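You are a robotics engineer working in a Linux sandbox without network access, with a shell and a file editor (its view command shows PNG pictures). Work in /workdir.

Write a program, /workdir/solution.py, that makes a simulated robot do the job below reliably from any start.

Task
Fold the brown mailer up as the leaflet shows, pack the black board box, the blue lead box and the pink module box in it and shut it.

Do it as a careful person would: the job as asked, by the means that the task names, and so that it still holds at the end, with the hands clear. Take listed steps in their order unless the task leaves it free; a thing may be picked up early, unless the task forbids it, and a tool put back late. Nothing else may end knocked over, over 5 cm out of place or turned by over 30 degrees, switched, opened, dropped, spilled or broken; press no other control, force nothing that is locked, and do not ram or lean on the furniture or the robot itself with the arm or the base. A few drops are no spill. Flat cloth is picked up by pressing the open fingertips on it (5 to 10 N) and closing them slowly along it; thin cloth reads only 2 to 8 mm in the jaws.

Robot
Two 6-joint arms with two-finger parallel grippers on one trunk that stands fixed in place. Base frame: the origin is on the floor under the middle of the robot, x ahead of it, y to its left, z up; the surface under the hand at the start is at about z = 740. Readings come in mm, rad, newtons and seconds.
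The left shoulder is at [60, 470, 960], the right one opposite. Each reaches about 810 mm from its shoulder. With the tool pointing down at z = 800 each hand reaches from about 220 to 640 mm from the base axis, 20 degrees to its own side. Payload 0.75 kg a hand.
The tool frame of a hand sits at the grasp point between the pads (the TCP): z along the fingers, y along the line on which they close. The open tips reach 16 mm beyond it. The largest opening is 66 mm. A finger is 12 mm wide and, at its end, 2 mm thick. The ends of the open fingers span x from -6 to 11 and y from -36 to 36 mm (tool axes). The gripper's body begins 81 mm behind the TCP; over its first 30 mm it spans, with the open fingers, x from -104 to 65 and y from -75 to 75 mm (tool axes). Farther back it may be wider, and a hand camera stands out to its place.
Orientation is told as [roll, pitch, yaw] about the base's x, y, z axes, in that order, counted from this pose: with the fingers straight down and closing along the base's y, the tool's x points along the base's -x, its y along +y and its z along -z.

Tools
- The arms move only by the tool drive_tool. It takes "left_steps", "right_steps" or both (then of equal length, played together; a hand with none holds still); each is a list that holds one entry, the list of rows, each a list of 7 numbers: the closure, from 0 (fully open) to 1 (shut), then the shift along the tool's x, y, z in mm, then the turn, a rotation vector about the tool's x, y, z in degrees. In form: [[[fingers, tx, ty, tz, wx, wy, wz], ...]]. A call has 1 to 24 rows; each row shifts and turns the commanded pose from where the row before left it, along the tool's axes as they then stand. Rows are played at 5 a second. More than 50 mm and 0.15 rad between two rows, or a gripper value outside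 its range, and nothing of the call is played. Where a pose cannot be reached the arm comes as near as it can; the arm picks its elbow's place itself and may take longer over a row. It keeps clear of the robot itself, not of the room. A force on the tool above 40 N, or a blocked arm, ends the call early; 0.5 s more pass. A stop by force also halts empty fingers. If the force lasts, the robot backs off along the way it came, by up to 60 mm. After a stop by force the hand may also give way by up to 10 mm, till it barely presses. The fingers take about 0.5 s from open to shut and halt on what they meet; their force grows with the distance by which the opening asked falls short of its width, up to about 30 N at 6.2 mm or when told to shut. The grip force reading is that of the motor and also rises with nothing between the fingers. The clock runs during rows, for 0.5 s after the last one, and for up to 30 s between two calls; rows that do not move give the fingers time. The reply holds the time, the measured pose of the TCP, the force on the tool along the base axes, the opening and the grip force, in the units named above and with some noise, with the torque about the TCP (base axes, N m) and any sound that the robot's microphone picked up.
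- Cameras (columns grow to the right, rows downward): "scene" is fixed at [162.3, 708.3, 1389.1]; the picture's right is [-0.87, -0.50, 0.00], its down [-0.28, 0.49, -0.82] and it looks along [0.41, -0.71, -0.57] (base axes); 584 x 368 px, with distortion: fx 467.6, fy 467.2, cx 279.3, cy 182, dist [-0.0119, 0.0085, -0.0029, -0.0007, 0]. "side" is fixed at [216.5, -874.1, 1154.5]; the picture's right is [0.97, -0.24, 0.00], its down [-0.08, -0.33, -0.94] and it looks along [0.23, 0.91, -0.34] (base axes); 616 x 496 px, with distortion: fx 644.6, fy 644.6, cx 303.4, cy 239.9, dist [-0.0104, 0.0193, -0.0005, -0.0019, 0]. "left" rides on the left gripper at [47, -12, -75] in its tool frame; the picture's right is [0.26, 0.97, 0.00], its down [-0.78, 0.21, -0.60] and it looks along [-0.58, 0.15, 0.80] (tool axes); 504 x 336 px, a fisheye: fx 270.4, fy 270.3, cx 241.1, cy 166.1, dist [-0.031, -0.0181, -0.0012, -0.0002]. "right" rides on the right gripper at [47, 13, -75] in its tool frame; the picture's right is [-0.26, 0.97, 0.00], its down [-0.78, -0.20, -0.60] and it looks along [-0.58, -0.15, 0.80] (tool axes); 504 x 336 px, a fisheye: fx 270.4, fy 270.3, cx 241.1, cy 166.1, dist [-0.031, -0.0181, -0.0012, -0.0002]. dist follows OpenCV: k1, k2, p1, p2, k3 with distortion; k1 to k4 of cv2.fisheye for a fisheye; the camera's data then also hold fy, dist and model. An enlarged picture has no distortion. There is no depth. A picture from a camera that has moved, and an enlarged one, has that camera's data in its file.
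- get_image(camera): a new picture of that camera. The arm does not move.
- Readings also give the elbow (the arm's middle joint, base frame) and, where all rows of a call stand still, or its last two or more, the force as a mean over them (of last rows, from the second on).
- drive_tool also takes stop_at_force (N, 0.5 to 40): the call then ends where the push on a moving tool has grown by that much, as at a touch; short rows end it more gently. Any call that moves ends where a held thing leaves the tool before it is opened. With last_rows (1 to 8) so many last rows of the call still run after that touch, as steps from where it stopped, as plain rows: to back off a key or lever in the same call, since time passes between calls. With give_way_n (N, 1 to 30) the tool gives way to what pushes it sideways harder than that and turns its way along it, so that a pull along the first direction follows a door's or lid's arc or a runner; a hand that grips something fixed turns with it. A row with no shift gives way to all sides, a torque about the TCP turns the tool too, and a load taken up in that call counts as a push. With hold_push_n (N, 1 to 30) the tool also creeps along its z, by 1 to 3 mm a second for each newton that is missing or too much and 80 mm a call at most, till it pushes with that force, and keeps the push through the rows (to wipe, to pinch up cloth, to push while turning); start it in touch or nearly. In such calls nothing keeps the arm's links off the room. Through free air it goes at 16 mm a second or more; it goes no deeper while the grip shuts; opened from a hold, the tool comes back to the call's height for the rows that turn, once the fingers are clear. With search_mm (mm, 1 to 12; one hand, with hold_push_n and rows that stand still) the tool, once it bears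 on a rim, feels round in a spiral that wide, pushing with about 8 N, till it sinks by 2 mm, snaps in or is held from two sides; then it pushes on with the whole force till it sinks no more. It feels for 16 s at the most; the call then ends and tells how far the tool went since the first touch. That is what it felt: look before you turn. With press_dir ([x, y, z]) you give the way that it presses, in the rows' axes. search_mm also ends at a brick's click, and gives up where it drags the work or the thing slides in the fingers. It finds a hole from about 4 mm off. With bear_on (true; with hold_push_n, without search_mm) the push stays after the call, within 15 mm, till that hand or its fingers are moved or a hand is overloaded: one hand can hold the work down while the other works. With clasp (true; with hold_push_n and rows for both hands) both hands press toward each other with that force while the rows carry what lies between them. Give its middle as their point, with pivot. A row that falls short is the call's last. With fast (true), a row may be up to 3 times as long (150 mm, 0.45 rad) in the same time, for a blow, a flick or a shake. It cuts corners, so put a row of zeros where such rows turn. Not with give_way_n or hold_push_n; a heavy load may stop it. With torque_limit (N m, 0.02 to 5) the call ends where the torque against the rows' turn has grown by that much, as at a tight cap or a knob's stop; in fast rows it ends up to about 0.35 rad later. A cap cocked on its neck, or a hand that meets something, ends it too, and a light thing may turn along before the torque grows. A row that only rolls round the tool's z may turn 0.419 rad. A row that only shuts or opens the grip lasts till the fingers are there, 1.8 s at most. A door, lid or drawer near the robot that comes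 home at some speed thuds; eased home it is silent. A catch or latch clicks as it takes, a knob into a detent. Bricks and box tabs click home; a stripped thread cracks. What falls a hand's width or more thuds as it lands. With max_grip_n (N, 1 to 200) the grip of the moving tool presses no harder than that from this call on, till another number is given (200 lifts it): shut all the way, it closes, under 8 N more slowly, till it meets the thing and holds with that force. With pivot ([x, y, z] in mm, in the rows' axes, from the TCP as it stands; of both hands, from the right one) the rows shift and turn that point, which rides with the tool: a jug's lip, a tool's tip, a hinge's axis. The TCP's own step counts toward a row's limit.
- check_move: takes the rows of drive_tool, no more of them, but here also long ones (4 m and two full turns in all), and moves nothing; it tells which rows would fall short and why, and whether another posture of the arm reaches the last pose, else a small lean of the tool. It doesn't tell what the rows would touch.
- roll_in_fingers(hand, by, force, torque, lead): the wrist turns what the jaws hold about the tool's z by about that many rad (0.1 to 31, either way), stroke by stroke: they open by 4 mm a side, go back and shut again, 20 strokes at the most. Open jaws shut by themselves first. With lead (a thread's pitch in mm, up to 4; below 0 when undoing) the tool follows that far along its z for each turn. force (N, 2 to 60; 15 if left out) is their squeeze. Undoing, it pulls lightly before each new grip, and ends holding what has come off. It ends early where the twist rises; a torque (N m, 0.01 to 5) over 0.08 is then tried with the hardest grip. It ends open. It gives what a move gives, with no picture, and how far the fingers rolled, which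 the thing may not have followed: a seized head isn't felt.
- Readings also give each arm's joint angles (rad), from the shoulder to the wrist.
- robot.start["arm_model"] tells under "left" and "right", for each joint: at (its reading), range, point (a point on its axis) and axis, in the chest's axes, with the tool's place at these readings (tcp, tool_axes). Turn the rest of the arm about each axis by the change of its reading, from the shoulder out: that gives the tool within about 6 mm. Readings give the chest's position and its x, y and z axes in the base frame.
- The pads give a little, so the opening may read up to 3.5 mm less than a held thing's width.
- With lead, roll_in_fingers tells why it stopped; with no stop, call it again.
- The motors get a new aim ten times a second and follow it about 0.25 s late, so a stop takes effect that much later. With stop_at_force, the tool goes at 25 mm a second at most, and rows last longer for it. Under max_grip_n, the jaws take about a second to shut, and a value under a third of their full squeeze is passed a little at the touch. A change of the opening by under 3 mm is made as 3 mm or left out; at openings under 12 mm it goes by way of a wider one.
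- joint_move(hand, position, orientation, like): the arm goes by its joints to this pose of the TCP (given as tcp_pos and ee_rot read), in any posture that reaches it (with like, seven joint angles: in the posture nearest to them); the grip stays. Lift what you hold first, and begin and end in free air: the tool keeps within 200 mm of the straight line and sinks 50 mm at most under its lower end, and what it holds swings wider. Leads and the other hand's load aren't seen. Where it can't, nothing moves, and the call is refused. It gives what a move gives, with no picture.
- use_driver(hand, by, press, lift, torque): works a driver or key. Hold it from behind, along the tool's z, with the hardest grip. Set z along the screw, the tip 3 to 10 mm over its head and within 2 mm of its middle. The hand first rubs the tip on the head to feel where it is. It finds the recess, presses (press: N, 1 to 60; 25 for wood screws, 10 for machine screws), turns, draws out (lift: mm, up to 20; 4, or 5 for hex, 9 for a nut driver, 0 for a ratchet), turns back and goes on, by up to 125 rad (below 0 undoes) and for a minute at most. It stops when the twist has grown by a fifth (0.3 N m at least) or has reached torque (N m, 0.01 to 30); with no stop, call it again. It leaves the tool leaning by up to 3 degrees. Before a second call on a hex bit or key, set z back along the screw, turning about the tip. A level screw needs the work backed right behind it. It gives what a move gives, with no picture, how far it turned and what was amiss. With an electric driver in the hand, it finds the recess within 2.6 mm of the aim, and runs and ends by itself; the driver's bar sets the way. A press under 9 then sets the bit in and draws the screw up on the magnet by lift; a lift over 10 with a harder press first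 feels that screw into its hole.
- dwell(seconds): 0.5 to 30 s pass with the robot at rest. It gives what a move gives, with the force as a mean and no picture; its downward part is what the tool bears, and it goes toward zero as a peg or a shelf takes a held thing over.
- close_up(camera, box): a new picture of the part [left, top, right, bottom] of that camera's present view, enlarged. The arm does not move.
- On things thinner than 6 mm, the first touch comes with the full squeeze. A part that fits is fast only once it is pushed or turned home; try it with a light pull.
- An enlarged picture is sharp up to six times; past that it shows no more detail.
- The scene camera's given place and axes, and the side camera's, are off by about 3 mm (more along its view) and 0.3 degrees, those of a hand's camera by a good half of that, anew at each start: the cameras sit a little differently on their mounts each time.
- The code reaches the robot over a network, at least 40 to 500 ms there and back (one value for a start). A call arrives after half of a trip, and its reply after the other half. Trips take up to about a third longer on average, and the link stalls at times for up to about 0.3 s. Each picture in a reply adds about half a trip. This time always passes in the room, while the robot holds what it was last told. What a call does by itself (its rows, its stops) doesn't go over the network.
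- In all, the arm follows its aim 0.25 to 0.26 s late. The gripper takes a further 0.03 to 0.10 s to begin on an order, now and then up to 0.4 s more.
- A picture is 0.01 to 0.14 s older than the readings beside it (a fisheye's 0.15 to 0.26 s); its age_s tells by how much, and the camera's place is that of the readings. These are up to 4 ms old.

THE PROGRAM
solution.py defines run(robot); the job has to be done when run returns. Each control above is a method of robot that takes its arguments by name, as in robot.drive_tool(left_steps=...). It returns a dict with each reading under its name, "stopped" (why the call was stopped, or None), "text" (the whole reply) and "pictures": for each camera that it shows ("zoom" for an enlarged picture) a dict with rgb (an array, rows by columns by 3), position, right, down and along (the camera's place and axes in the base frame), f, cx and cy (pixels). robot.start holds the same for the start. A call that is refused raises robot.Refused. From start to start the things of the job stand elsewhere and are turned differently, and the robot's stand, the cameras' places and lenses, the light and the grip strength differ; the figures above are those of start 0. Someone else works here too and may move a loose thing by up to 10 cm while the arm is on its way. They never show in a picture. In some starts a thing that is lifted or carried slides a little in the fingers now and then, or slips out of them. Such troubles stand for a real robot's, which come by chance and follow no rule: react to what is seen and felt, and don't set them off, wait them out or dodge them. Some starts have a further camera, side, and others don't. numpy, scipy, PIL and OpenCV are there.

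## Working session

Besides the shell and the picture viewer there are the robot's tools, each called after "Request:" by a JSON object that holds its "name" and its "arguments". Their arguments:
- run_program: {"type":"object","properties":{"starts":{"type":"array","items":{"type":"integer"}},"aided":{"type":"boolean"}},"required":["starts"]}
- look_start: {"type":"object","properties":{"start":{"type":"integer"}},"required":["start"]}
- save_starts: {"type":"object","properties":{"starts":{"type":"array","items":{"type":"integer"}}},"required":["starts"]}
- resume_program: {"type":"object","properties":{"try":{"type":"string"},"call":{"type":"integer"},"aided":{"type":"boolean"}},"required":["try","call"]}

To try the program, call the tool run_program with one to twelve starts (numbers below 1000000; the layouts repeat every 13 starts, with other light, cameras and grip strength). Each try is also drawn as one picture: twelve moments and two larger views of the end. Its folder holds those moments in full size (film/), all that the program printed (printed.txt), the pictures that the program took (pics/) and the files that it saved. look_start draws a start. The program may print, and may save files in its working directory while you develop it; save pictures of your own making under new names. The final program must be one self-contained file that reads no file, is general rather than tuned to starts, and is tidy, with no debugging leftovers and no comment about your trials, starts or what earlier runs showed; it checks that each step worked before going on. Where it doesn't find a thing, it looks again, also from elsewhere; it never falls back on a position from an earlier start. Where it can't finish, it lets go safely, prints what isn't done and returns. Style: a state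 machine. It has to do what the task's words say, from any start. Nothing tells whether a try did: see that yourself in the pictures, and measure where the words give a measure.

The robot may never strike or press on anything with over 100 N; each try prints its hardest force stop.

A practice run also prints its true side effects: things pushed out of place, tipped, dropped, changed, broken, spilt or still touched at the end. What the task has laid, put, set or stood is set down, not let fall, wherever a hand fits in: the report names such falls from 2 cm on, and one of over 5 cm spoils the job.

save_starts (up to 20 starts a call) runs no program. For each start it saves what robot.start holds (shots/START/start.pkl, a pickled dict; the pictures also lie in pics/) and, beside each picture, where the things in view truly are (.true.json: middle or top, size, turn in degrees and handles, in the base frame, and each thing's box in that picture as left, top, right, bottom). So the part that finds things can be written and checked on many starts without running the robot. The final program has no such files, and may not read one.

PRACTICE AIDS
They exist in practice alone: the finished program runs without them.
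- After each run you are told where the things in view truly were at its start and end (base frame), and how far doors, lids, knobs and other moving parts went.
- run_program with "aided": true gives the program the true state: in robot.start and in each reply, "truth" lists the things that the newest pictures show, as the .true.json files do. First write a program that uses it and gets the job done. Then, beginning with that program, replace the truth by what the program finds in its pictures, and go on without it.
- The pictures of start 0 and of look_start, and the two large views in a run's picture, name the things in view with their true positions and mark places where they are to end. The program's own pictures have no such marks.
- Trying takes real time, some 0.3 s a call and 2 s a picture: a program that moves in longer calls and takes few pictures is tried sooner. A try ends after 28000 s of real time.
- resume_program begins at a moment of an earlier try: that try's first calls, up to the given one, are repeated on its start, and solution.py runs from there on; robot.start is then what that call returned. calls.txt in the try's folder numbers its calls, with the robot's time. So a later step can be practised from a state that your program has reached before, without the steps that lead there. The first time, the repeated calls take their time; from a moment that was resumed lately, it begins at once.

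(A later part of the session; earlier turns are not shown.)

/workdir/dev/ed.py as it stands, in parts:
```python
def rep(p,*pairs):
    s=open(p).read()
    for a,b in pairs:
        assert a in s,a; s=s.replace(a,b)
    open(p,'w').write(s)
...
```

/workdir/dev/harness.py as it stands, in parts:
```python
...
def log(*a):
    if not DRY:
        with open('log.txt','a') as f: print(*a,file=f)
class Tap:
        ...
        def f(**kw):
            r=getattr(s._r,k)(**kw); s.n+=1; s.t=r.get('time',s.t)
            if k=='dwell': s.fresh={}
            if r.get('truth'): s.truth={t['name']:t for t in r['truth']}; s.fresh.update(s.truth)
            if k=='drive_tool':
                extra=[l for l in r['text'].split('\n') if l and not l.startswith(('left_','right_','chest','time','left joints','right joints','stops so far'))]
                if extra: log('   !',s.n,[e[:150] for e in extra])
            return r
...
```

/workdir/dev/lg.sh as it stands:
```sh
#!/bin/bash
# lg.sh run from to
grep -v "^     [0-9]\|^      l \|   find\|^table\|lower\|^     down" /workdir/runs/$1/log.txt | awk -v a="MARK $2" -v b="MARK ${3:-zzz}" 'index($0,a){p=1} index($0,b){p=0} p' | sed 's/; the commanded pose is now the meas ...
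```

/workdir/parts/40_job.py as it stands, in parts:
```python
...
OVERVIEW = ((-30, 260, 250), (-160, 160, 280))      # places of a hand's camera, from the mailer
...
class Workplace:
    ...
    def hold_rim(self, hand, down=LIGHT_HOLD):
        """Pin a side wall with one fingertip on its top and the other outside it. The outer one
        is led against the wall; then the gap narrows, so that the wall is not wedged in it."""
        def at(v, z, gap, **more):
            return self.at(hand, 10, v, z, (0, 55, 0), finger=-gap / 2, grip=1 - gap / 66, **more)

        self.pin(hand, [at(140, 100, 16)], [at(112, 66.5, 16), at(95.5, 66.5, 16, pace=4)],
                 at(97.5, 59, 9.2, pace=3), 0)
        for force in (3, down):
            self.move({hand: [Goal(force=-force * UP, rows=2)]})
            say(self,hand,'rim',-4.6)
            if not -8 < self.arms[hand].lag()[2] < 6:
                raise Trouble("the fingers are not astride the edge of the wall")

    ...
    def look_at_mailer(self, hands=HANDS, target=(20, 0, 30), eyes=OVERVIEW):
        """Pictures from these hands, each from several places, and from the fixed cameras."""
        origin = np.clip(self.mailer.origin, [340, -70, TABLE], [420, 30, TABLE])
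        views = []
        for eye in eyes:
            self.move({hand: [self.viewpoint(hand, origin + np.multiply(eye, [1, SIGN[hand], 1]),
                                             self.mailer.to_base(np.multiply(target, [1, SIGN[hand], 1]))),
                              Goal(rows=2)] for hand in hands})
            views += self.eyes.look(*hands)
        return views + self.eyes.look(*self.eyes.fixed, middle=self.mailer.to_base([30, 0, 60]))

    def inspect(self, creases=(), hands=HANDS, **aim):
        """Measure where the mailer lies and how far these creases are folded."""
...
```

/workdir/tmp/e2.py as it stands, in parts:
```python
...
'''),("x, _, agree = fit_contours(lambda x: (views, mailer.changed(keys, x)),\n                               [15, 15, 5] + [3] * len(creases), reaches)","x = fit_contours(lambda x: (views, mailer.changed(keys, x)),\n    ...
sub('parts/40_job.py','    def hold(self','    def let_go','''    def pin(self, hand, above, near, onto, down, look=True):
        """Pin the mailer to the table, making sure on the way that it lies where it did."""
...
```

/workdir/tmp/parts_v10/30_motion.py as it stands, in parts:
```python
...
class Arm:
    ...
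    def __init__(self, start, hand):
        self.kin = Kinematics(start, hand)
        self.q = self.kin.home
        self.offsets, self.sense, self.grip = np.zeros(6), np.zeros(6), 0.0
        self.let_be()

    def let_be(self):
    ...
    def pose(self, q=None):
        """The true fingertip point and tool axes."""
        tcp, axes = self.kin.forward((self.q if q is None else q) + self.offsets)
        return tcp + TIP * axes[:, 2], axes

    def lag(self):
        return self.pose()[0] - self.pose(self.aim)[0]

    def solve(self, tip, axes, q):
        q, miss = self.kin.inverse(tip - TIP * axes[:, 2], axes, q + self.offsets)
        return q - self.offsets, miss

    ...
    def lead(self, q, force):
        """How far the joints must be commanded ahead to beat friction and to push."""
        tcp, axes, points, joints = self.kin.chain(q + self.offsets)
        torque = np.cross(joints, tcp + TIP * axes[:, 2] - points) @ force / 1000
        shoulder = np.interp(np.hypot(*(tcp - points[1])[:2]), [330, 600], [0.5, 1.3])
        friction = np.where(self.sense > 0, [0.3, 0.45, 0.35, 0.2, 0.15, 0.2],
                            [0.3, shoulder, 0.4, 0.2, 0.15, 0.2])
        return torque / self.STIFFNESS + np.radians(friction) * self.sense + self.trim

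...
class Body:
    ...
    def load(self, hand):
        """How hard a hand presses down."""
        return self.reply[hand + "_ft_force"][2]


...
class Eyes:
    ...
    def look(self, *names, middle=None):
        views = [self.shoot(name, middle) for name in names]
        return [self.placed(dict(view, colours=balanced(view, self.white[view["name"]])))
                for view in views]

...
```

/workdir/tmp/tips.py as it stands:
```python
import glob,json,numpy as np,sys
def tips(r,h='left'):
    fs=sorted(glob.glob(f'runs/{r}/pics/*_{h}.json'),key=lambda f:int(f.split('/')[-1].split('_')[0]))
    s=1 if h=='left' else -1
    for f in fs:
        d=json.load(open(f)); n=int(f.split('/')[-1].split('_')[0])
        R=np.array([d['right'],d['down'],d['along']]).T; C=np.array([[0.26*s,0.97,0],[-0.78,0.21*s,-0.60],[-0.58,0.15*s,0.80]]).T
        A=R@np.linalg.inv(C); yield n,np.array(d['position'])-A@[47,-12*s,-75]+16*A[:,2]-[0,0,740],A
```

```bash
cd /workdir && python3 - <<'E'
import sys,cv2; sys.path.insert(0,'/workdir/tmp')
from tips import *
for s in (130,134):
    a,b=(sorted(glob.glob(f'runs/{r}_start{s}/pics/*_left.png'),key=lambda f:int(f.split('/')[-1].split('_')[0]))[0] for r in (104,105))
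    print(s,np.round(cv2.phaseCorrelate(*(np.float32(cv2.imread(f,0)) for f in (a,b)))[0],1))
    for r in (104,105):
      for h in ('left','right'):
        T=list(tips(f'{r}_start{s}',h))
        print(r,h[0],' '.join(f"{n}:{t[2]:.0f}" for n,t,A in T if 150<t[2]<172 and abs(abs(t[1]+20*(1 if 1 else 0))-195)<32 and t[0]>330 and n>300)[:260])
E
```

```text
130 [0. 0.]
104 l 817:169 846:170 896:171 962:171 1094:170 1124:169 1344:170 1374:169 1405:168
104 r 
105 l 
105 r 
134 [0. 0.]
104 l 
104 r 400:171 428:170 473:171 519:170 606:170 696:168 749:169 799:169 866:168 996:166 1026:167 1057:167
105 l 
105 r 336:171 377:172 445:172 696:171 782:171 836:171 885:172 953:171
```

```bash
cd /workdir && python3 - <<'E'
import glob,json,numpy as np
for s in (130,134):
    for r in (104,105):
      for h,sg in (('left',1),('right',-1)):
        fs=sorted(glob.glob(f'runs/{r}_start{s}/pics/*_{h}.json'),key=lambda f:int(f.split('/')[-1].split('_')[0])); o=[]
        for f in fs:
            p=json.load(open(f))['position']
            if 965<p[2]<1012 and 200<sg*(p[1]+20)<320 and 290<p[0]<410: o.append(f"{f.split('/')[-1].split('_')[0]}:{p[2]-990:.0f}")
        print(s,r,h[0],' '.join(o[2:20]))
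E
```

```text
130 104 l 201:3 239:3 273:2 306:4 338:3 379:2 407:3 444:2 489:2 536:2 620:3 655:-17 678:-16 708:2 758:2 817:-5 846:-5 896:-3
130 104 r 139:9 172:10 202:10 240:10 307:9 339:8 380:10 408:9 445:9 490:9 537:8 570:-12 621:7 709:7 759:7 818:6 847:7 897:7
130 105 l 219:3 255:1 289:2 323:2 352:1 392:1 424:2 472:2 518:2 605:3 642:-17 665:-17 695:3 743:3 789:2 854:3
130 105 r 158:11 187:9 220:10 256:10 324:9 353:8 393:9 425:10 473:9 519:10 555:-11 606:9 696:9 744:9 790:9 855:8
134 104 l 222:9 259:9 292:9 327:10 359:10 399:8 427:9 472:6 518:8 605:6 642:-15 665:-16 695:5 748:4 798:4 865:3 995:3 1025:3
134 104 r 025:2 160:1 193:3 223:4 260:2 328:2 360:2 400:1 428:-1 473:0 519:-0 553:-22 575:-21 606:0 696:-2 749:-2 799:-2 866:-2
134 105 l 204:10 239:9 271:8 305:10 335:10 376:8 405:10 444:9 491:8 522:8 559:7 606:8 695:7 732:-14 752:-13 781:7 835:6 884:6
134 105 r 025:3 142:1 175:2 205:3 240:-0 306:2 336:1 377:2 406:2 445:2 492:3 523:2 560:3 607:2 643:-18 664:-18 696:0 782:1
```

```bash
cd /workdir && python3 - <<'E'
import glob,json,numpy as np
def series(r,h):
    sg=1 if h=='left' else -1
    fs=sorted(glob.glob(f'runs/{r}/pics/*_{h}.json'),key=lambda f:int(f.split('/')[-1].split('_')[0]))
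    return [np.array(p) for p in (json.load(open(f))['position'] for f in fs) if 965<p[2]<1022 and 200<sg*(p[1]+20)<320 and 290<p[0]<410]
for s in (124,126,127,128,129,131,132,133,135,136):
    o=[]
    for h in ('left','right'):
        z=np.array([p[2] for p in series(f'104_start{s}',h)][4:]); z=z[z>np.median(z)-11]
        o.append(' '.join(f'{v-z[0]:.0f}' for v in z[1::2]))
    print(s,' | '.join(o))
print([np.round(p).tolist() for p in series('109_start125','right')][-7:])
E
```

```text
124 1 2 2 -0 -0 -0 | 0 0 -0 -2 -2 -1
126 -4 -1 -1 -2 -1 -2 | -1 -2 -2 -2 -2 -3
127 2 -1 -1 -5 -2 -2 | -1 -2 -3 -5 -3 -6
128 3 4 2 3 2 3 | 2 0 2 2 5 5 5
129 -2 -1 0 -1 -2 -3 -1 | 4 2 3 3 2 3 3 2
131 2 2 0 0 3 | 1 -0 -1 -3 -2
132 -1 -2 -2 -3 -4 -7 -7 -4 | -1 -2 -2 -3 -6 -5 -5 0
133 0 -1 0 -3 -4 -5 -4 | 0 2 1 2 -2 -2
135 0 -2 -3 -3 -2 -2 | -1 0 -0 -0 0
136 -0 -2 -3 -3 -2 | 2 -1 -3 -6 -6
[[318.0, -229.0, 1001.0], [372.0, -276.0, 998.0], [313.0, -256.0, 990.0], [318.0, -252.0, 998.0], [316.0, -256.0, 995.0], [319.0, -254.0, 997.0], [316.0, -255.0, 995.0]]
```

```bash
cd /workdir && python3 - <<'E'
import sys; sys.path.insert(0,'dev')
from ed import *
rep('parts/30_motion.py',
("""        self.offsets, self.sense, self.grip = np.zeros(6), np.zeros(6), 0.0
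""","""        self.offsets, self.sense, self.grip = np.zeros(6), np.zeros(6), 0.0
        self.drift, self.first_miss = np.zeros(6), None
"""),
("""    def solve(self, tip, axes, q):""","""    def follow_drift(self):
        \"\"\"At a place in free air to which the hand returns often: lead the joints on by what
        their lag has changed since the first time there.\"\"\"
        miss = self.aim - self.q
        if self.first_miss is None:
            self.first_miss = miss
        self.drift = np.clip(self.drift + 0.7 * (miss - self.first_miss), -0.03, 0.03)
        log('   drift',np.degrees(miss-self.first_miss).round(2).tolist(),self.lag(),self.pose(self.q+self.drift)[0]-self.pose()[0])

    def solve(self, tip, axes, q):"""),
("np.radians(friction) * self.sense + self.trim","np.radians(friction) * self.sense + self.trim + self.drift"))
rep('parts/40_job.py',
("""            views += self.eyes.look(*hands)
""","""            views += self.eyes.look(*hands)
        for hand in hands if eyes is OVERVIEW else ():
            self.arms[hand].follow_drift()
"""),("lag()[2] < 6:","lag()[2] < 7:"))
E
echo "" | python3 dev/mk.py; python3 dev/dry.py -b -l 8 2>&1 | grep "FAIL\|dry ok\|lim\|DONE" | grep -v jump | head -5
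```

```text
ALL DONE
dry ok
```

Request:
{"name": "run_program", "arguments": {"starts": [132,134], "aided": true}}

```text
start 132: the program ran to its end; ended at 1535 s after 738 calls; force stops 0; side effects: none; picture: runs/112_start132/film.png
truly, at the start (base frame, mm): brown mailer middle [335.0, -128.0, 741.0], turned -59.0 degrees; black board box middle [342.0, -472.0, 749.0], turned 70.0 degrees; brown mailer inside top [339.0, -126.0, 743.0], turned -59.0 degrees; blue lead box middle [451.0, 279.0, 750.0], turned -8.0 degrees; pink module box middle [538.0, -342.0, 757.0], turned -135.0 degrees; brown mailer left back ear middle [344.0, 22.0, 741.0], turned to 0.0 degrees (shut 90.0, open 0.0); brown mailer left lid wing middle [425.0, 56.0, 741.0], turned to 0.0 degrees (shut 90.0, open 0.0); brown mailer left outer wall middle [268.0, -14.0, 741.0], turned to -0.0 degrees (shut 90.0, open 0.0); brown mailer left wall top middle [252.0, 14.0, 741.0], turned to 0.0 degrees (shut 90.0, open 0.0); brown mailer left inner wall middle [235.0, 41.0, 741.0], turned to 0.0 degrees (shut 90.0, open 0.0); brown mailer back wall middle [409.0, -85.0, 741.0], turned to -0.0 degrees (shut 90.0, open 0.0); brown mailer lid middle [481.0, -42.0, 741.0], turned to -0.0 degrees (shut 90.0, open 0.0); brown mailer left front ear middle [200.0, -64.0, 741.0], turned to -0.0 degrees (shut 90.0, open 0.0); brown mailer tuck flap middle [551.0, -1.0, 741.0], turned to -0.0 degrees (shut 90.0, open 0.0); brown mailer front wall middle [262.0, -172.0, 741.0], turned to 0.0 degrees (shut 90.0, open 0.0); brown mailer right back ear middle [471.0, -193.0, 741.0], turned to 0.0 degrees (shut 90.0, open 0.0)
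truly, at the end (base frame, mm): brown mailer middle [393.0, -29.0, 741.0], turned -93.0 degrees; black board box middle [342.0, -472.0, 749.0], turned 70.0 degrees; brown mailer inside top [397.0, -29.0, 743.0], turned -93.0 degrees; blue lead box middle [457.0, 344.0, 750.0], turned 12.0 degrees; pink module box middle [543.0, -419.0, 757.0], turned 5.0 degrees; brown mailer right wall top middle [385.0, -169.0, 787.0], turned to 75.7 degrees (shut 90.0, open 0.0); brown mailer left inner wall middle [404.0, 168.0, 742.0], turned to 0.0 degrees (shut 90.0, open 0.0); brown mailer left wall top middle [402.0, 136.0, 742.0], turned to -0.1 degrees (shut 90.0, open 0.0); brown mailer right front ear middle [313.0, -146.0, 767.0], turned to -31.6 degrees (shut 90.0, open 0.0); brown mailer right inner wall middle [387.0, -139.0, 789.0], turned to 59.5 degrees (shut 90.0, open 0.0); brown mailer left lid wing middle [463.0, 81.0, 855.0], turned to 0.2 degrees (shut 90.0, open 0.0); brown mailer right lid wing middle [452.0, -145.0, 855.0], turned to -4.4 degrees (shut 90.0, open 0.0); brown mailer right outer wall middle [386.0, -152.0, 763.0], turned to 47.1 degrees (shut 90.0, open 0.0); brown mailer left front ear middle [363.0, 72.0, 772.0], turned to 92.3 degrees (shut 90.0, open 0.0); brown mailer left outer wall middle [400.0, 104.0, 742.0], turned to 0.2 degrees (shut 90.0, open 0.0); brown mailer left back ear middle [434.0, 68.0, 772.0], turned to 91.5 degrees (shut 90.0, open 0.0)
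truly, parts that move: brown mailer left back ear turns from 90 (shut) to 0 (open) degrees: 0 at the start, -64.9 to 153.8 on the way, 91.5 at the end; brown mailer left lid wing turns from 90 (shut) to 0 (open) degrees: 0 at the start, -0.3 to 0.4 on the way, 0.2 at the end; brown mailer left outer wall turns from 90 (shut) to 0 (open) degrees: -0 at the start, -0.1 to 2.5 on the way, 0.2 at the end; brown mailer left wall top turns from 90 (shut) to 0 (open) degrees: 0 at the start, -0.9 to 0.4 on the way, -0.1 at the end; brown mailer left inner wall turns from 90 (shut) to 0 (open) degrees: 0 at the start, 0 to 1 on the way, 0 at the end; brown mailer back wall turns from 90 (shut) to 0 (open) degrees: -0 at the start, -0.1 to 158 on the way, 81.9 at the end; brown mailer lid turns from 90 (shut) to 0 (open) degrees: -0 at the start, -0 to 24.6 on the way, 8.6 at the end; brown mailer left front ear turns from 90 (shut) to 0 (open) degrees: -0 at the start, -70.2 to 155 on the way, 92.3 at the end
Not done: the step side_wall right failed. The mailer is not shut and these boxes are not packed: black, blue, pink.
side_wall_right2 side_wall_right3 side_wall_right4 side_wall_right5 side_wall_right6 .. side_wall_right6

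start 134: the program ran to its end; ended at 2091 s after 937 calls; force stops 0; side effects: none; picture: runs/112_start134/film.png
truly, at the start (base frame, mm): brown mailer middle [398.0, -119.0, 741.0], turned -111.0 degrees; black board box middle [574.0, -362.0, 749.0], turned -156.0 degrees; brown mailer inside top [401.0, -120.0, 743.0], turned -111.0 degrees; blue lead box middle [557.0, 314.0, 750.0], turned -136.0 degrees; pink module box middle [446.0, -351.0, 757.0], turned 108.0 degrees; brown mailer right outer wall middle [351.0, -243.0, 741.0], turned to -0.0 degrees (shut 90.0, open 0.0); brown mailer right wall top middle [339.0, -273.0, 741.0], turned to 0.0 degrees (shut 90.0, open 0.0); brown mailer right inner wall middle [328.0, -303.0, 741.0], turned to 0.0 degrees (shut 90.0, open 0.0); brown mailer right front ear middle [275.0, -206.0, 741.0], turned to -0.0 degrees (shut 90.0, open 0.0); brown mailer right back ear middle [432.0, -265.0, 741.0], turned to 0.0 degrees (shut 90.0, open 0.0); brown mailer left front ear middle [363.0, 28.0, 741.0], turned to -0.0 degrees (shut 90.0, open 0.0); brown mailer front wall middle [318.0, -89.0, 741.0], turned to 0.0 degrees (shut 90.0, open 0.0); brown mailer back wall middle [478.0, -149.0, 741.0], turned to -0.0 degrees (shut 90.0, open 0.0); brown mailer left outer wall middle [445.0, 5.0, 741.0], turned to -0.0 degrees (shut 90.0, open 0.0); brown mailer right lid wing middle [517.0, -285.0, 741.0], turned to 0.0 degrees (shut 90.0, open 0.0); brown mailer left wall top middle [456.0, 35.0, 741.0], turned to 0.0 degrees (shut 90.0, open 0.0)
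truly, at the end (base frame, mm): brown mailer middle [414.0, -25.0, 741.0], turned -88.0 degrees; black board box middle [424.0, -78.0, 752.0], turned 5.0 degrees; brown mailer inside top [418.0, -25.0, 743.0], turned -88.0 degrees; blue lead box middle [420.0, 31.0, 753.0], turned 177.0 degrees; pink module box middle [420.0, -21.0, 760.0], turned -177.0 degrees; brown mailer left wall top middle [410.0, 75.0, 799.0], turned to 94.2 degrees (shut 90.0, open 0.0); brown mailer right wall top middle [418.0, -125.0, 799.0], turned to 92.4 degrees (shut 90.0, open 0.0); brown mailer right front ear middle [386.0, -126.0, 769.0], turned to 89.5 degrees (shut 90.0, open 0.0); brown mailer left front ear middle [379.0, 74.0, 769.0], turned to 89.9 degrees (shut 90.0, open 0.0); brown mailer right lid wing middle [419.0, -116.0, 776.0], turned to 92.1 degrees (shut 90.0, open 0.0); brown mailer left lid wing middle [411.0, 67.0, 776.0], turned to 90.5 degrees (shut 90.0, open 0.0); brown mailer left outer wall middle [410.0, 78.0, 771.0], turned to 89.6 degrees (shut 90.0, open 0.0); brown mailer right outer wall middle [418.0, -129.0, 771.0], turned to 89.5 degrees (shut 90.0, open 0.0); brown mailer right inner wall middle [418.0, -121.0, 771.0], turned to 86.9 degrees (shut 90.0, open 0.0); brown mailer left inner wall middle [411.0, 71.0, 771.0], turned to 85.1 degrees (shut 90.0, open 0.0); brown mailer lid middle [415.0, -25.0, 797.0], turned to 91.5 degrees (shut 90.0, open 0.0)
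truly, parts that move: brown mailer right outer wall turns from 90 (shut) to 0 (open) degrees: -0 at the start, -0.1 to 91.1 on the way, 89.5 at the end; brown mailer right wall top turns from 90 (shut) to 0 (open) degrees: 0 at the start, -0.3 to 99.1 on the way, 92.4 at the end; brown mailer right inner wall turns from 90 (shut) to 0 (open) degrees: 0 at the start, -0.1 to 109.5 on the way, 86.9 at the end; brown mailer right front ear turns from 90 (shut) to 0 (open) degrees: -0 at the start, -71.1 to 154.2 on the way, 89.5 at the end; brown mailer right back ear turns from 90 (shut) to 0 (open) degrees: 0 at the start, -73.5 to 147.8 on the way, 89.5 at the end; brown mailer left front ear turns from 90 (shut) to 0 (open) degrees: -0 at the start, -71.1 to 160.4 on the way, 89.9 at the end; brown mailer front wall turns from 90 (shut) to 0 (open) degrees: 0 at the start, -0.2 to 160.2 on the way, 89.4 at the end; brown mailer back wall turns from 90 (shut) to 0 (open) degrees: -0 at the start, -0.1 to 160.7 on the way, 91.3 at the end
ALL DONE
ears_right2 .. lid1
```

```bash
cd /workdir && grep "drift" runs/112_start134/log.txt | awk 'NR%4==1' | cut -c10-100; for s in 132 134; do grep "drift" runs/112_start$s/log.txt | sed 's/.*\[//' | tail -4 | tr '\n' ' '; grep " rim \|TROU" runs/112_start$s/log.txt | cut -c1-110; done
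```

```text
[0.0, 0.0, 0.0, 0.0, 0.0, 0.0] [-1.7 -0.4  0.9] [0. 0. 0.]
[-0.14, -0.1, 0.25, 0.28, -0.24, -0.43] [-2.3 -0.9  0.7] [-0.5 -0.6 -1.5]
[0.04, 0.09, 0.02, -0.14, -0.38, 0.32] [-3.   0.   1.4] [-1.2 -1.5 -2.1]
[0.12, 0.3, 0.19, -0.54, -0.87, 0.75] [-2.   1.2 -0.1] [-0.5  1.8 -1.7]
[-0.07, 0.05, -0.16, 0.3, -0.08, -0.48] [-1.1  0.5 -3.5] [-0.5  1.3 -1.7]
[-0.3, -0.49, 0.52, 0.3, 0.02, -0.62] [ 0.4  4.2 -2.6] [-1.9  1.1 -1.4]
[0.07, -0.01, 0.09, -0.09, -0.11, -0.04] [ 0.2  1.4 -2.1] [-0.3  1.4 -1.2]
[0.24, 0.3, -0.43, -0.17, 0.33, 0.38] [ 0.4 -0.7 -2.5] [-0.3  2.2 -1.2]
[0.28, -0.04, 0.2, -0.34, -0.52, 0.58] [ 0.3  0.7 -2.1] [ 0.2  1.5 -1.3]
3.2 1.1 4.2] -0.5 -5.   3.7] 3.1 1.2 4.5]  0.3 -5.9  4.3] -1.6 -0.5 -1.9]  0.5  1.1 -0.9] -0.8 -2.3 -1. ]  0.2  1.5 -1.3]      rim l [10.8 97.4 61. ] lag [ 0.8 -0.1  2. ] F [-2.1  1.2  9.1] gap 10.7
     rim l [10.6 99.9 60.7] lag [0.9 2.5 1.8] F [ 1.2 -3.4 24. ] gap 13.9
```

```bash
cd /workdir && grep "drift" runs/112_start132/log.txt | awk 'NR%2==0' | sed 's/.*\] \[\(.*\)\] \[/\1 => /' | tr '\n' ';' | tr -s ' '; echo; bash dev/lg.sh 112_start132 front_wall1 side_wall_right3 | grep -v "GLANCE\|glance\|drift" | cut -c1-125 | head -48
```

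```text
 1.4 -3.8 -2.2 => 0. 0. 0.];-0.3 -2.5 -3.8 => 1.2 -0.8 0.9]; 2.3 -2.8 -1.7 => 0.6 -1.3 0.3]; 1.4 -3.8 -2.7 => 0.6 -1.2 0.5];0.3 1.8 2.7 => 1.2 -1.4 2.4];-1.2 -1.8 9.4 => 2.1 0.7 -1.8];1.9 1.5 0.3 => 0.7 0.3 0.4];-0.4 -1.3 3.5 => 1. 1.9 0.4];-2.6 2.8 1.7 => 2.8 0.6 1.8];2. 2.5 2.6 => 1.4 -0.5 2.4];2.2 0.4 5.1 => -0.1 -0.1 1.4];-2.4 0.1 2.3 => 1.7 0.5 2.3];-1.2 1.2 3.4 => 2.5 0.3 2.4]; 1.2 -0.6 3.4 => 1.7 1.4 2.6];-2. 1.3 1.3 => 3.2 1.1 4.2];0.1 0.9 3.2 => 3.1 1.2 4.5];
MARK front_wall1 286 t=449
     top r [-20.4  27.5  20. ] lag [-5.3 -5.3 -4. ] F [-6.8 -7.7 24.4] gap 39.7
LOOK 322 403 -23 4.6 err 6.0 -3.3 0.6 front=96(96) back=89(88) LFE=-40(-40) RFE=-39(-40) |
MARK centre_3982 322 t=545
     drew l [  8.6 194.7   4.3] lag [-2.4 -3.4  3.3] F [-7.4 -0.1 13.8] gap 0.0
     drew r [ -14.8 -196.7    4.9] lag [ 5.6 -6.1  3.9] F [6.  0.  5.7] gap 0.0
LOOK 352 402 -24 1.3 err 6.0 -2.8 0.3 |
MARK ears_right1 352 t=586
LOOK 396 408 -19 2.5 err 6.6 -2.4 0.5 front=82(83) back=90(89) RFE=181(-23) RBE=171(-29) |
MARK ears_left1 396 t=693
LOOK 441 410 -17 2.4 err 6.8 -2.4 0.4 front=89(89) back=89(87) LFE=92(93) LBE=93(92) | RBE=-29 RFE=-23
MARK centre_3983 441 t=809
     drew l [ -3.7 189.8   4.1] lag [ 0.  -3.   3.1] F [ 5.  -1.1  4.9] gap 0.0
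     drew r [ -14.3 -200.3    5.5] lag [ 5.7 -3.4  4.5] F [5.8 2.1 7.2] gap 0.0
LOOK 468 403 -23 1.2 err 6.4 -2.2 0.2 | RBE=-29 RFE=-23
MARK side_wall_right1 468 t=848
     met 2.7 r [  -0.7 -222.8    2.5] lag [-0.3  2.2  0.9] F [ 3.  -4.1 -0.8] gap 66.0
     Z lifted r [  -1.  -217.1   37.4] lag [ 0.  -5.4 -2.4] F [ -1.4 -10.    2.2] gap 66.0
     Z more r [  -0.3 -213.9   41.1] lag [ 0.7 -4.9 -1.8] F [-0.8 -8.8  2. ] gap 66.0
LOOK 499 403 -21 1.1 err 6.6 -2.5 0.1 RO=1(0) RR=-1(-0) RI=16(16) | RBE=-29 RFE=-23
     free r [   0.  -166.5   40.2] lag [ 0.   0.  -0.5] F [-0.3 -0.2  0. ] gap 65.9
     near r [   4.  -105.6   74.4] lag [ 4.  -4.9 -2.3] F [-2.9 -6.4  2.4] gap 66.0
     bent r [  1.8 -90.3  58.4] lag [ 0.6 -3.6 -2.3] F [-4.3 -1.6 10.9] gap 64.5
LOOK 519 402 -23 1.2 err 6.5 -3.5 0.2 RO=46(45) RR=72(67) RI=12(18) | back=83 front=83 RFE=-52
     before r [ -10.8 -135.3   92.9] lag [-0.8 -0.5 -0.5] F [-0.4  0.  -2.5] gap 65.9
     rolled r [ -7.1 -69.6  51.7] lag [  2.7 -11.8  -7.3] F [-3.  -2.7  1.2] gap 53.2
     low r [ -3.2 -74.7  18.9] lag [ 3.7 -9.7 -5.2] F [-2.3 -2.9  1.8] gap 41.0
     pinch r [  -8.  -101.2   23.8] lag [ 1.6 -1.4 -3.3] F [ 1.1  4.4 -4.4] gap 8.9
   ! 529 ['heard: click, click']
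     slid r [  -9.1 -100.2    6. ] lag [ 0.5 -0.5 -4. ] F [2.1 6.3 8.2] gap 9.3
   ! 530 ['heard: click, click']
     seat r [ -6.3 -98.4  42.1] lag [ -1.3 -12.4 -18.9] F [-2.3 -0.3  1.8] gap 0.0
LOOK 549 403 -25 0.6 err 6.6 -4.0 0.6 RO=45(42) front=82(82) back=84(82) | RBE=-37 RFE=-32 RI=54 RR=76
MARK side_wall_right2 549 t=1068
     rolled r [ -3.8 -57.5  68.4] lag [ 2.  -5.3 -3. ] F [-3.  -6.   1.8] gap 66.0
     low r [ -3.4 -74.9  19.9] lag [ 3.6 -9.9 -4.1] F [-1.2 -3.1  1.9] gap 40.6
     pinch r [  -7.4 -101.1   22.5] lag [ 2.2 -1.4 -4.6] F [ 2.4  5.5 -5.9] gap 8.7
   ! 573 ['heard: click, click']
     slid r [  -8.8 -100.4    6.9] lag [ 0.8 -0.7 -3.2] F [ 1.7  4.7 10.2] gap 9.3
     seat r [ -7.7 -94.5  43.5] lag [ -2.7  -8.5 -17.5] F [-1.7 -0.6  1.7] gap 0.0
LOOK 593 402 -27 -0.3 err 6.4 -3.4 0.7 RO=47(45) front=81(82) back=84(82) | RBE=-37 RFE=-32 RI=57 RR=76
```

```bash
cd /workdir && cat parts/22_track.py && sed -n '/def fold_ear/,/def start_flap/p' parts/50_walls.py; grep -h "^MARK ears\|^LOOK.*FE=.*BE=.*|" runs/112_start134/log.txt runs/105_start134/log.txt | cut -c1-120 | grep -A1 "MARK ears" | grep -v "^--" | head -12
```

```text
# ---------------------------------------------------------------- following the mailer

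def blank_map():
    """For each square millimetre of the flat blank, the number of its panel counted from one."""
    cells = np.zeros((440, 480), np.uint8)
    for number, outline in enumerate(OUTLINES.values(), 1):
        cv2.fillPoly(cells, [np.round(outline[:, 1::-1] + [240, 140]).astype(np.int32)], number)
    return cells


BLANK_MAP = blank_map()


def panel_at(points):
    cells = np.clip(points[..., :2] + [140.5, 240.5], 0, [439, 479]).astype(int)
    return BLANK_MAP[cells[..., 0], cells[..., 1]].astype(int) - 1


def cut_edges():
    """Points along the edges where the card is cut, and the numbers of their panels."""
    borders = [border_samples(panel[3], 2.5) for panel in PANELS.values()]
    points = [flat[panel_at(flat + 2 * outward) < 0] for flat, outward in borders]
    return np.vstack(points), np.repeat(np.arange(len(points)), list(map(len, points)))


CUT_POINTS, CUT_PANELS = cut_edges()


def add_evidence(cam):
    """Mark where a picture shows card, where it surely does not, and where it has edges."""
    colours = cam["colours"]
    light = (brownness(colours) < 0.06) & (colours.mean(-1) > 0.55)
    cam["votes"] = is_card(colours).astype(np.float32) - light
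    shade = np.log(colours.sum(-1) + 0.2)
    slope = np.hypot(cv2.Sobel(shade, -1, 1, 0), cv2.Sobel(shade, -1, 0, 1)) / 8
    edges = cv2.GaussianBlur(np.minimum(slope / 0.06, 1), (0, 0), 1) - 0.33
    cam["edges"] = np.where(grown(cam["votes"] > 0, 3), edges, 0).astype(np.float32)


def support(views, mailer):
    """How well the pictures bear out a mailer, by its silhouette and its cut edges."""
    frames = mailer.frames()
    rots, shifts = map(np.array, zip(*frames.values()))
    places = np.einsum("nij,nj->ni", rots[CUT_PANELS], CUT_POINTS) + shifts[CUT_PANELS]
    local = (places - shifts[:, None]) @ rots
    numbers = np.arange(len(frames))[:, None]
    total = 0.0
    for cam in views:
        total += (cam["votes"] * silhouette(cam, frames)).sum()
        ray = (cam["position"] - shifts[:, None]) @ rots - local
        part = (CARD / 2 - local[..., 2]) / (ray[..., 2] + 1e-9)
        covered = (part > 0.01) & (panel_at(local + part[..., None] * ray) == numbers)
        pixels = project(cam, places[~covered.any(0)])
        once = np.unique(pixels // 4 @ [1, 9999], return_index=True)[1]
        total += 30 * np.nansum(sample(cam["edges"], pixels[None, once]))
    return total


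def scan(views, mailer, move, steps):
    """The best of these steps along one way in which the mailer may differ."""
    options = [mailer.changed(move, step * np.array(list(move.values()))) for step in steps]
    gains = [support(views, option) - 5 * abs(step) for option, step in zip(options, steps)]
    return options[int(np.argmax(gains))]


def refined(views, mailer, creases, reaches):
    keys = [*PLACE, *creases]
    x = fit_contours(lambda x: (views, mailer.changed(keys, x)),
                     [15, 15, 5] + [3] * len(creases), reaches)[0]
    return mailer.changed(keys, x)


def located(views, mailer):
    """The mailer, slid and turned to about where the pictures show it."""
    for cam in views:
        add_evidence(cam)
    for steps in (np.arange(-120, 121, 12), np.arange(-36, 37, 6), np.arange(-9, 10, 3)):
        for move in ({"x": 1}, {"y": 1}, {"heading": 0.3}):
            mailer = scan(views, mailer, move, steps)
    return mailer


def has_moved(views, mailer):
    seen = located(views, mailer)
    shift = np.linalg.norm(seen.origin - mailer.origin) + 2 * abs(seen.heading - mailer.heading)
    log('   glance',round(shift),round(support(views, seen)),round(support(views, mailer)))
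    return shift > 8 and support(views, seen) > 1.15 * support(views, mailer)


def track(views, mailer, creases):
    """The mailer as the pictures show it, starting from how it is thought to be."""
    mailer = refined(views, located(views, mailer), [], [8, 5])
    moves = [{name: 1} for name in creases]
    moves += [{name: 1, parent: -1} for name in creases for parent in creases
              if parent == PANELS[name][0] and PANELS[name][2] == PANELS[parent][2]]
    fits = []
    for order in (moves, moves[::-1]):
        fit = mailer
        for span, step in ((20, 4), (88, 4), (24, 3), (6, 1)):
            for move in order:
                fit = scan(views, fit, move, np.arange(-span, span + 1, step))
        fits.append(refined(views, fit, creases, [5, 3]))
    return max(fits, key=lambda fit: support(views, fit))
    def fold_ear(self, hand, wall):
        """Sweep an ear round with the shut fingertips, low down so that the wall stays."""
        name, ahead = wall + " ear", wall == "back"
        start = self.mailer.angles[sided(hand, name)]

        def face(a, reach=43, off=0, **more):
            point = ((WALL_U + 15) * (1 if ahead else -1), EAR_V + reach,
                     np.interp(a, [0, 60, 100], [-9, -6, -3]) - off)
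            pitches = [0, 10, 12, 16] if ahead else [4, 4, -6, -15]
            pose = (0, np.interp(a, [70, 140], [50, 50 if ahead else 40]),
                    np.interp(a, [0, 40, 140, 170], pitches), -70)
            goal = self.on(hand, name, point, {name: a}, pose, **more)
            goal.point[2] = TABLE + np.interp(a, [0, 90, 140], [20, 20, 13])
            return goal

        if start > 20:
            before = self.at(hand, 10 if ahead else -10, 195, 50, (0, 50, 8, -70))
        else:
            before = face(start, 95, 13, shift=30 * UP) if ahead else face(start, 43, 13, shift=70 * UP)
        self.move({hand: [before, face(start, 43, 13)]}, settle=True)
        self.move({hand: [face(a, push=(0, 0, np.interp(a - start, [0, 18, 170], [0.3, 1.1, 1.4])))
                          for a in np.linspace(start, 146, 27)]})
        self.wait(SETTING_TIME)
        self.mailer.angles[sided(hand, name)] = 88
        self.move({hand: [*(face(a, push=(0, 0, 0)) for a in range(140, 69, -10)),
                          self.at(hand, 10 if ahead else -10, 195, 60)]})

    def on_flap(self, hand, outer, bow, reach, off, pose=None, push=None, u=0, **more):
        """A goal outside a side flap's inner panel; bow is the fold of its two upper creases."""
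        return self.on(hand, "inner", (u, INNER_V + reach, -off),
                       {"outer": outer, "rim": bow / 2, "inner": bow / 2}, pose, push, **more)

    def start_flap(self, hand):
MARK ears_right1 355 t=671
LOOK 399 402 -29 2.6 err 1.9 0.2 -0.4 front=86(86) back=88(89) RFE=74(75) RBE=90(88) |
MARK ears_right2 399 t=799
LOOK 435 403 -30 2.7 err 1.6 0.2 -0.3 front=86(86) back=88(89) RFE=91(92) RBE=90(88) |
MARK ears_left1 435 t=890
LOOK 477 405 -27 2.7 err 2.0 0.3 -0.3 front=85(85) back=88(89) LFE=97(96) LBE=90(88) |
MARK ears_right1 401 t=780
LOOK 445 407 -24 5.1 err 2.3 0.2 0.1 front=82(82) back=87(86) RFE=76(77) RBE=4(4) |
MARK ears_right2 475 t=955
LOOK 511 403 -24 1.8 err 1.6 -0.6 -0.2 front=82(82) back=89(89) RFE=89(90) RBE=89(89) |
MARK ears_left1 511 t=1040
LOOK 556 403 -22 1.8 err 2.0 -0.1 -0.2 front=88(88) back=88(88) LFE=96(95) LBE=91(90) |
```

```bash
cd /workdir; wc -l parts/*; cat parts/30_motion.py
```

```text
   264 parts/10_geometry.py
   229 parts/20_vision.py
   105 parts/22_track.py
   112 parts/25_items.py
   256 parts/30_motion.py
   344 parts/40_job.py
   280 parts/50_walls.py
   301 parts/60_pack.py
   245 parts/70_states.py
  2136 total


# ---------------------------------------------------------------- arms

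TIP = 16.0      # from the TCP to the fingertips
WRIST = 216.0   # from the fingertips back to the wrist
REACH = 604.0   # from the shoulder to the wrist, at the most
JAW = 33.0      # from the TCP to one open finger


class Trouble(Exception):
    """A step did not go as meant."""


class Goal:
    """A waypoint of the fingertips, in the base frame. What is left out stays as it is.

    finger picks a point beside the middle, force is what the tips are to push with,
    pace is the mm per row and rows the least number of rows."""

    def __init__(self, point=None, axes=None, shift=(0, 0, 0), grip=None, force=None,
                 finger=0.0, pace=30.0, rows=1):
        self.point, self.axes, self.shift, self.finger = point, axes, shift, finger
        self.grip, self.force, self.pace, self.rows = grip, force, pace, rows


class Arm:
    """One soft arm: its joints as read, as aimed at, and the pose that is commanded."""

    STIFFNESS = np.array([43.0, 265.0, 227.0, 10.0, 37.0, 10.4])    # N m per rad
    DEAD_BAND = np.radians([0.1, 0.08, 0.1, 0.25, 0.2, 0.5])

    def __init__(self, start, hand):
        self.kin = Kinematics(start, hand)
        self.q = self.kin.home
        self.offsets, self.sense, self.grip = np.zeros(6), np.zeros(6), 0.0
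        self.drift, self.first_miss = np.zeros(6), None
        self.let_be()

    def let_be(self):
        """Take the place where the arm stands as its aim and command."""
        self.aim, self.command = self.q, self.kin.forward(self.q)
        self.force, self.trim = np.zeros(3), np.zeros(6)

    def pose(self, q=None):
        """The true fingertip point and tool axes."""
        tcp, axes = self.kin.forward((self.q if q is None else q) + self.offsets)
        return tcp + TIP * axes[:, 2], axes

    def lag(self):
        return self.pose()[0] - self.pose(self.aim)[0]

    def follow_drift(self):
        """At a place in free air to which the hand returns often: lead the joints on by what
        their lag has changed since the first time there."""
        miss = self.aim - self.q
        if self.first_miss is None:
            self.first_miss = miss
        self.drift = np.clip(self.drift + 0.7 * (miss - self.first_miss), -0.03, 0.03)
        log('   drift',np.degrees(miss-self.first_miss).round(2).tolist(),self.lag(),self.pose(self.q+self.drift)[0]-self.pose()[0])

    def solve(self, tip, axes, q):
        q, miss = self.kin.inverse(tip - TIP * axes[:, 2], axes, q + self.offsets)
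        return q - self.offsets, miss

    def spare_reach(self, tip, axes):
        """By how many mm the wrist stays inside its reach at this pose."""
        wrist = tip - WRIST * axes[:, 2]
        return REACH - np.linalg.norm(wrist - self.kin.chain(self.q)[2][1])

    def ease(self, tip, axes):
        """How well a pose suits the arm; below zero it is too near a joint's stop, the end of
        the reach or the straight wrist."""
        seeds = ([*self.kin.home[:5], spin] for spin in (0, -2, 2))
        q, miss = min((self.solve(tip, axes, np.array(q)) for q in seeds), key=lambda found: found[1])
        to_stop = np.abs(self.kin.limits - q[:, None]).min()
        return min(self.spare_reach(tip, axes), 150 * (q[4] - 0.3), 200 * (to_stop - 0.08)) - miss

    def plan(self, goals):
        """Joint angles, grip and force, row by row."""
        steps = [(self.aim, self.grip, self.force)]
        for goal in goals:
            steps += self.leg(goal, *steps[-1])
        return steps[1:]

    def leg(self, goal, q, grip, force):
        """The rows to one goal; the wrist spins the long way round if its stop is in the way."""
        tip, axes = self.pose(q)
        start = tip + goal.finger * axes[:, 1]
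        way = (start if goal.point is None else goal.point) + goal.shift - start
        change = np.eye(3) if goal.axes is None else axes.T @ goal.axes
        tilt = unit(np.cross(UP, change[:, 2])) * np.arccos(np.clip(change[2, 2], -1, 1))
        spin = to_rotvec(from_rotvec(-tilt) @ change)[2]
        gain = np.zeros(3) if goal.force is None else goal.force - force
        grip = grip if goal.grip is None else goal.grip
        paths = []
        for spin in (spin, spin - np.copysign(2 * np.pi, spin)):
            count = int(np.ceil(max(goal.rows, np.linalg.norm(way) / goal.pace,
                                    np.linalg.norm([*tilt, spin]) / 0.105)))
            steps, joints, worst = [], q, 0.0
            for part in np.arange(1, count + 1) / count:
                now = axes @ from_rotvec(tilt * part) @ from_rotvec(spin * part * UP)
                joints, miss = self.solve(start + way * part - goal.finger * now[:, 1], now, joints)
                steps.append((joints, grip, force + gain * part))
                worst = max(worst, miss)
            if worst < 6:
                return steps
            if miss < 6:
                paths.append((worst, steps))
        if not paths:
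            raise Trouble(f"the place {np.round(start + way)} is out of reach")
        return min(paths, key=lambda path: path[0])[1]

    def lead(self, q, force):
        """How far the joints must be commanded ahead to beat friction and to push."""
        tcp, axes, points, joints = self.kin.chain(q + self.offsets)
        torque = np.cross(joints, tcp + TIP * axes[:, 2] - points) @ force / 1000
        shoulder = np.interp(np.hypot(*(tcp - points[1])[:2]), [330, 600], [0.5, 1.3])
        friction = np.where(self.sense > 0, [0.3, 0.45, 0.35, 0.2, 0.15, 0.2],
                            [0.3, shoulder, 0.4, 0.2, 0.15, 0.2])
        return torque / self.STIFFNESS + np.radians(friction) * self.sense + self.trim + self.drift

    def row(self, q, grip, force):
        self.sense = np.clip(self.sense + (q - self.aim) / np.radians(0.1), -1, 1)
        self.aim, self.grip, self.force = q, grip, force
        (tcp, axes), (new_tcp, new_axes) = self.command, self.kin.forward(q + self.lead(q, force))
        shift, swing = axes.T @ (new_tcp - tcp), to_rotvec(axes.T @ new_axes)
        scale = 1 / max(1, np.linalg.norm(shift) / 49.5, np.linalg.norm(swing) / 0.149)
        self.command = (tcp + axes @ shift * scale, axes @ from_rotvec(swing * scale))
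        return [float(grip), *(shift * scale).tolist(), *np.degrees(swing * scale).tolist()]

    def correct(self):
        """Lead on the joints that stick short of their aim."""
        miss = self.aim - self.q
        off = np.abs(miss) > self.DEAD_BAND
        onward = np.sign(miss) == np.sign(self.sense)
        self.trim = np.where(off, (self.trim + 0.8 * miss) * onward, self.trim)
        self.sense = np.where(off, np.sign(miss), self.sense)
        return [(self.aim, self.grip, self.force)]


class Body:
    """Both arms, moved along waypoints."""

    def __init__(self, robot):
        self.robot, self.reply, self.clicks = robot, robot.start, 0
        self.arms = {hand: Arm(robot.start, hand) for hand in HANDS}

    def move(self, ways, settle=False, **options):
        """ways gives a list of goals for each hand that is to move; they run together."""
        plans = {hand: self.arms[hand].plan(goals) for hand, goals in ways.items()}
        for hand in ways:
            self.arms[hand].trim = np.zeros(6)
        self.play(plans, **options)
        for _ in range(3 if settle else 0):
            lagging = [hand for hand in ways if np.linalg.norm(self.arms[hand].lag()) > 1.2]
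            if lagging:
                self.play({hand: self.arms[hand].correct() for hand in lagging})

    def play(self, plans, carrying=False, **options):
        """Send the rows. Card that slips from between the fingers ends a call; unless
        something is being carried, the rest of the rows follow."""
        first, length = 0, max(map(len, plans.values()))
        while first < length:
            indices = range(first, min(first + 24, length))
            steps = {hand + "_steps": [[self.arms[hand].row(*plan[min(i, len(plan) - 1)])
                                        for i in indices]] for hand, plan in plans.items()}
            self.reply = self.robot.drive_tool(**steps, **options)
            for hand, arm in self.arms.items():
                arm.q = np.array(self.reply[hand + "_joint angles"])[Kinematics.JOINTS]
            self.clicks += self.reply["text"].count("click")
            stopped = self.reply["stopped"]
            if not stopped and "out of reach" not in self.reply["text"]:
                first += 24
                continue
            for hand in HANDS if stopped else plans:
                arm = self.arms[hand]
                plans.setdefault(hand, [(arm.aim, arm.grip, arm.force)])
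                arm.let_be()
            slip = re.search(r"row (\d+).*left the tool", stopped or "")
            if carrying or not slip:
                raise Trouble(f"the arm was stopped: {stopped or 'out of reach'}")
            first = min(first + max(1, int(slip[1])), length - 1)

    def gap(self, hand):
        return self.reply[hand + "_finger_gap"]

    def load(self, hand):
        """How hard a hand presses down."""
        return self.reply[hand + "_ft_force"][2]


# ---------------------------------------------------------------- cameras

class Eyes:
    """Takes pictures and knows how far each camera sits from its given place."""

    def __init__(self, robot, body):
        self.robot, self.body, self.arms = robot, body, body.arms
        self.fixed = {name: dict(view, rgb=None, shape=view["rgb"].shape[1::-1])
                      for name, view in robot.start["pictures"].items() if name in ("scene", "side")}
        self.nudges = {name: np.zeros(6) for name in [*HANDS, *self.fixed]}
        self.white = {}

    def shoot(self, name, middle=None):
        """A picture. That of a fixed camera is enlarged round the middle, if one is given."""
        if name in self.fixed and middle is not None:
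            whole = self.fixed[name]
            reach = 290 * whole["f"] / np.linalg.norm(middle - whole["position"]) * np.array([1, 0.75])
            box = np.clip(project(whole, middle) + [-reach, reach], 0, whole["shape"]).astype(int)
            if (box[1] - box[0]).min() > 40:
                reply = self.robot.close_up(camera=name, box=box.ravel().tolist())
                return dict(reply["pictures"]["zoom"], name=name)
        view = dict(self.robot.get_image(camera=name)["pictures"][name], name=name)
        if name in HANDS:
            arm = self.arms[name]
            view.update(q=arm.q, hidden=hidden_pixels(view, *arm.kin.forward(arm.q), self.body.gap(name)))
        return view

    def learn_colours(self, views):
        for name in {view["name"] for view in views}:
            found = [table_colour(view) for view in views if view["name"] == name]
            found = [colour for colour in found if colour is not None]
            self.white[name] = np.median(found, 0) if found else np.full(3, 180.0)
        for view in views:
            view["colours"] = balanced(view, self.white[view["name"]])

    def placed(self, view):
        """A picture with its camera's true place."""
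        cam = nudged_camera(view, self.nudges[view["name"]])
        if view["name"] not in HANDS:
            return cam
        arm = self.arms[view["name"]]
        tcp, axes = arm.kin.forward(view["q"])
        true_tcp, true_axes = arm.kin.forward(view["q"] + arm.offsets)
        rot = true_axes @ axes.T
        return moved_camera(cam, rot, true_tcp - rot @ tcp)

    def look(self, *names, middle=None):
        views = [self.shoot(name, middle) for name in names]
        return [self.placed(dict(view, colours=balanced(view, self.white[view["name"]])))
                for view in views]

    def calibrate(self, views, mailer):
        """Fit the blank's place, the joints' offsets and the cameras' mounts to the pictures."""
        def model(x):
            blocks = x[3:].reshape(-1, 6)
            for hand, block in zip(HANDS, blocks):
                self.arms[hand].offsets = np.radians(block)
            self.nudges = dict(zip(self.nudges, blocks[2:]))
            return [self.placed(view) for view in views], mailer.changed(PLACE, x)

        spreads = ([15, 15, 4] + [1.5, 0.5, 0.6, 3, 0.7, 3] * 2 + ([1.7] * 3 + [0.18] * 3) * 2
                   + [3, 3, 6, 0.3, 0.3, 0.3] * len(self.fixed))
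        x, _, agree = fit_contours(model, spreads, [40, 40, 30, 20, 12, 6, 4, 3])
        return model(x)[1], agree
```

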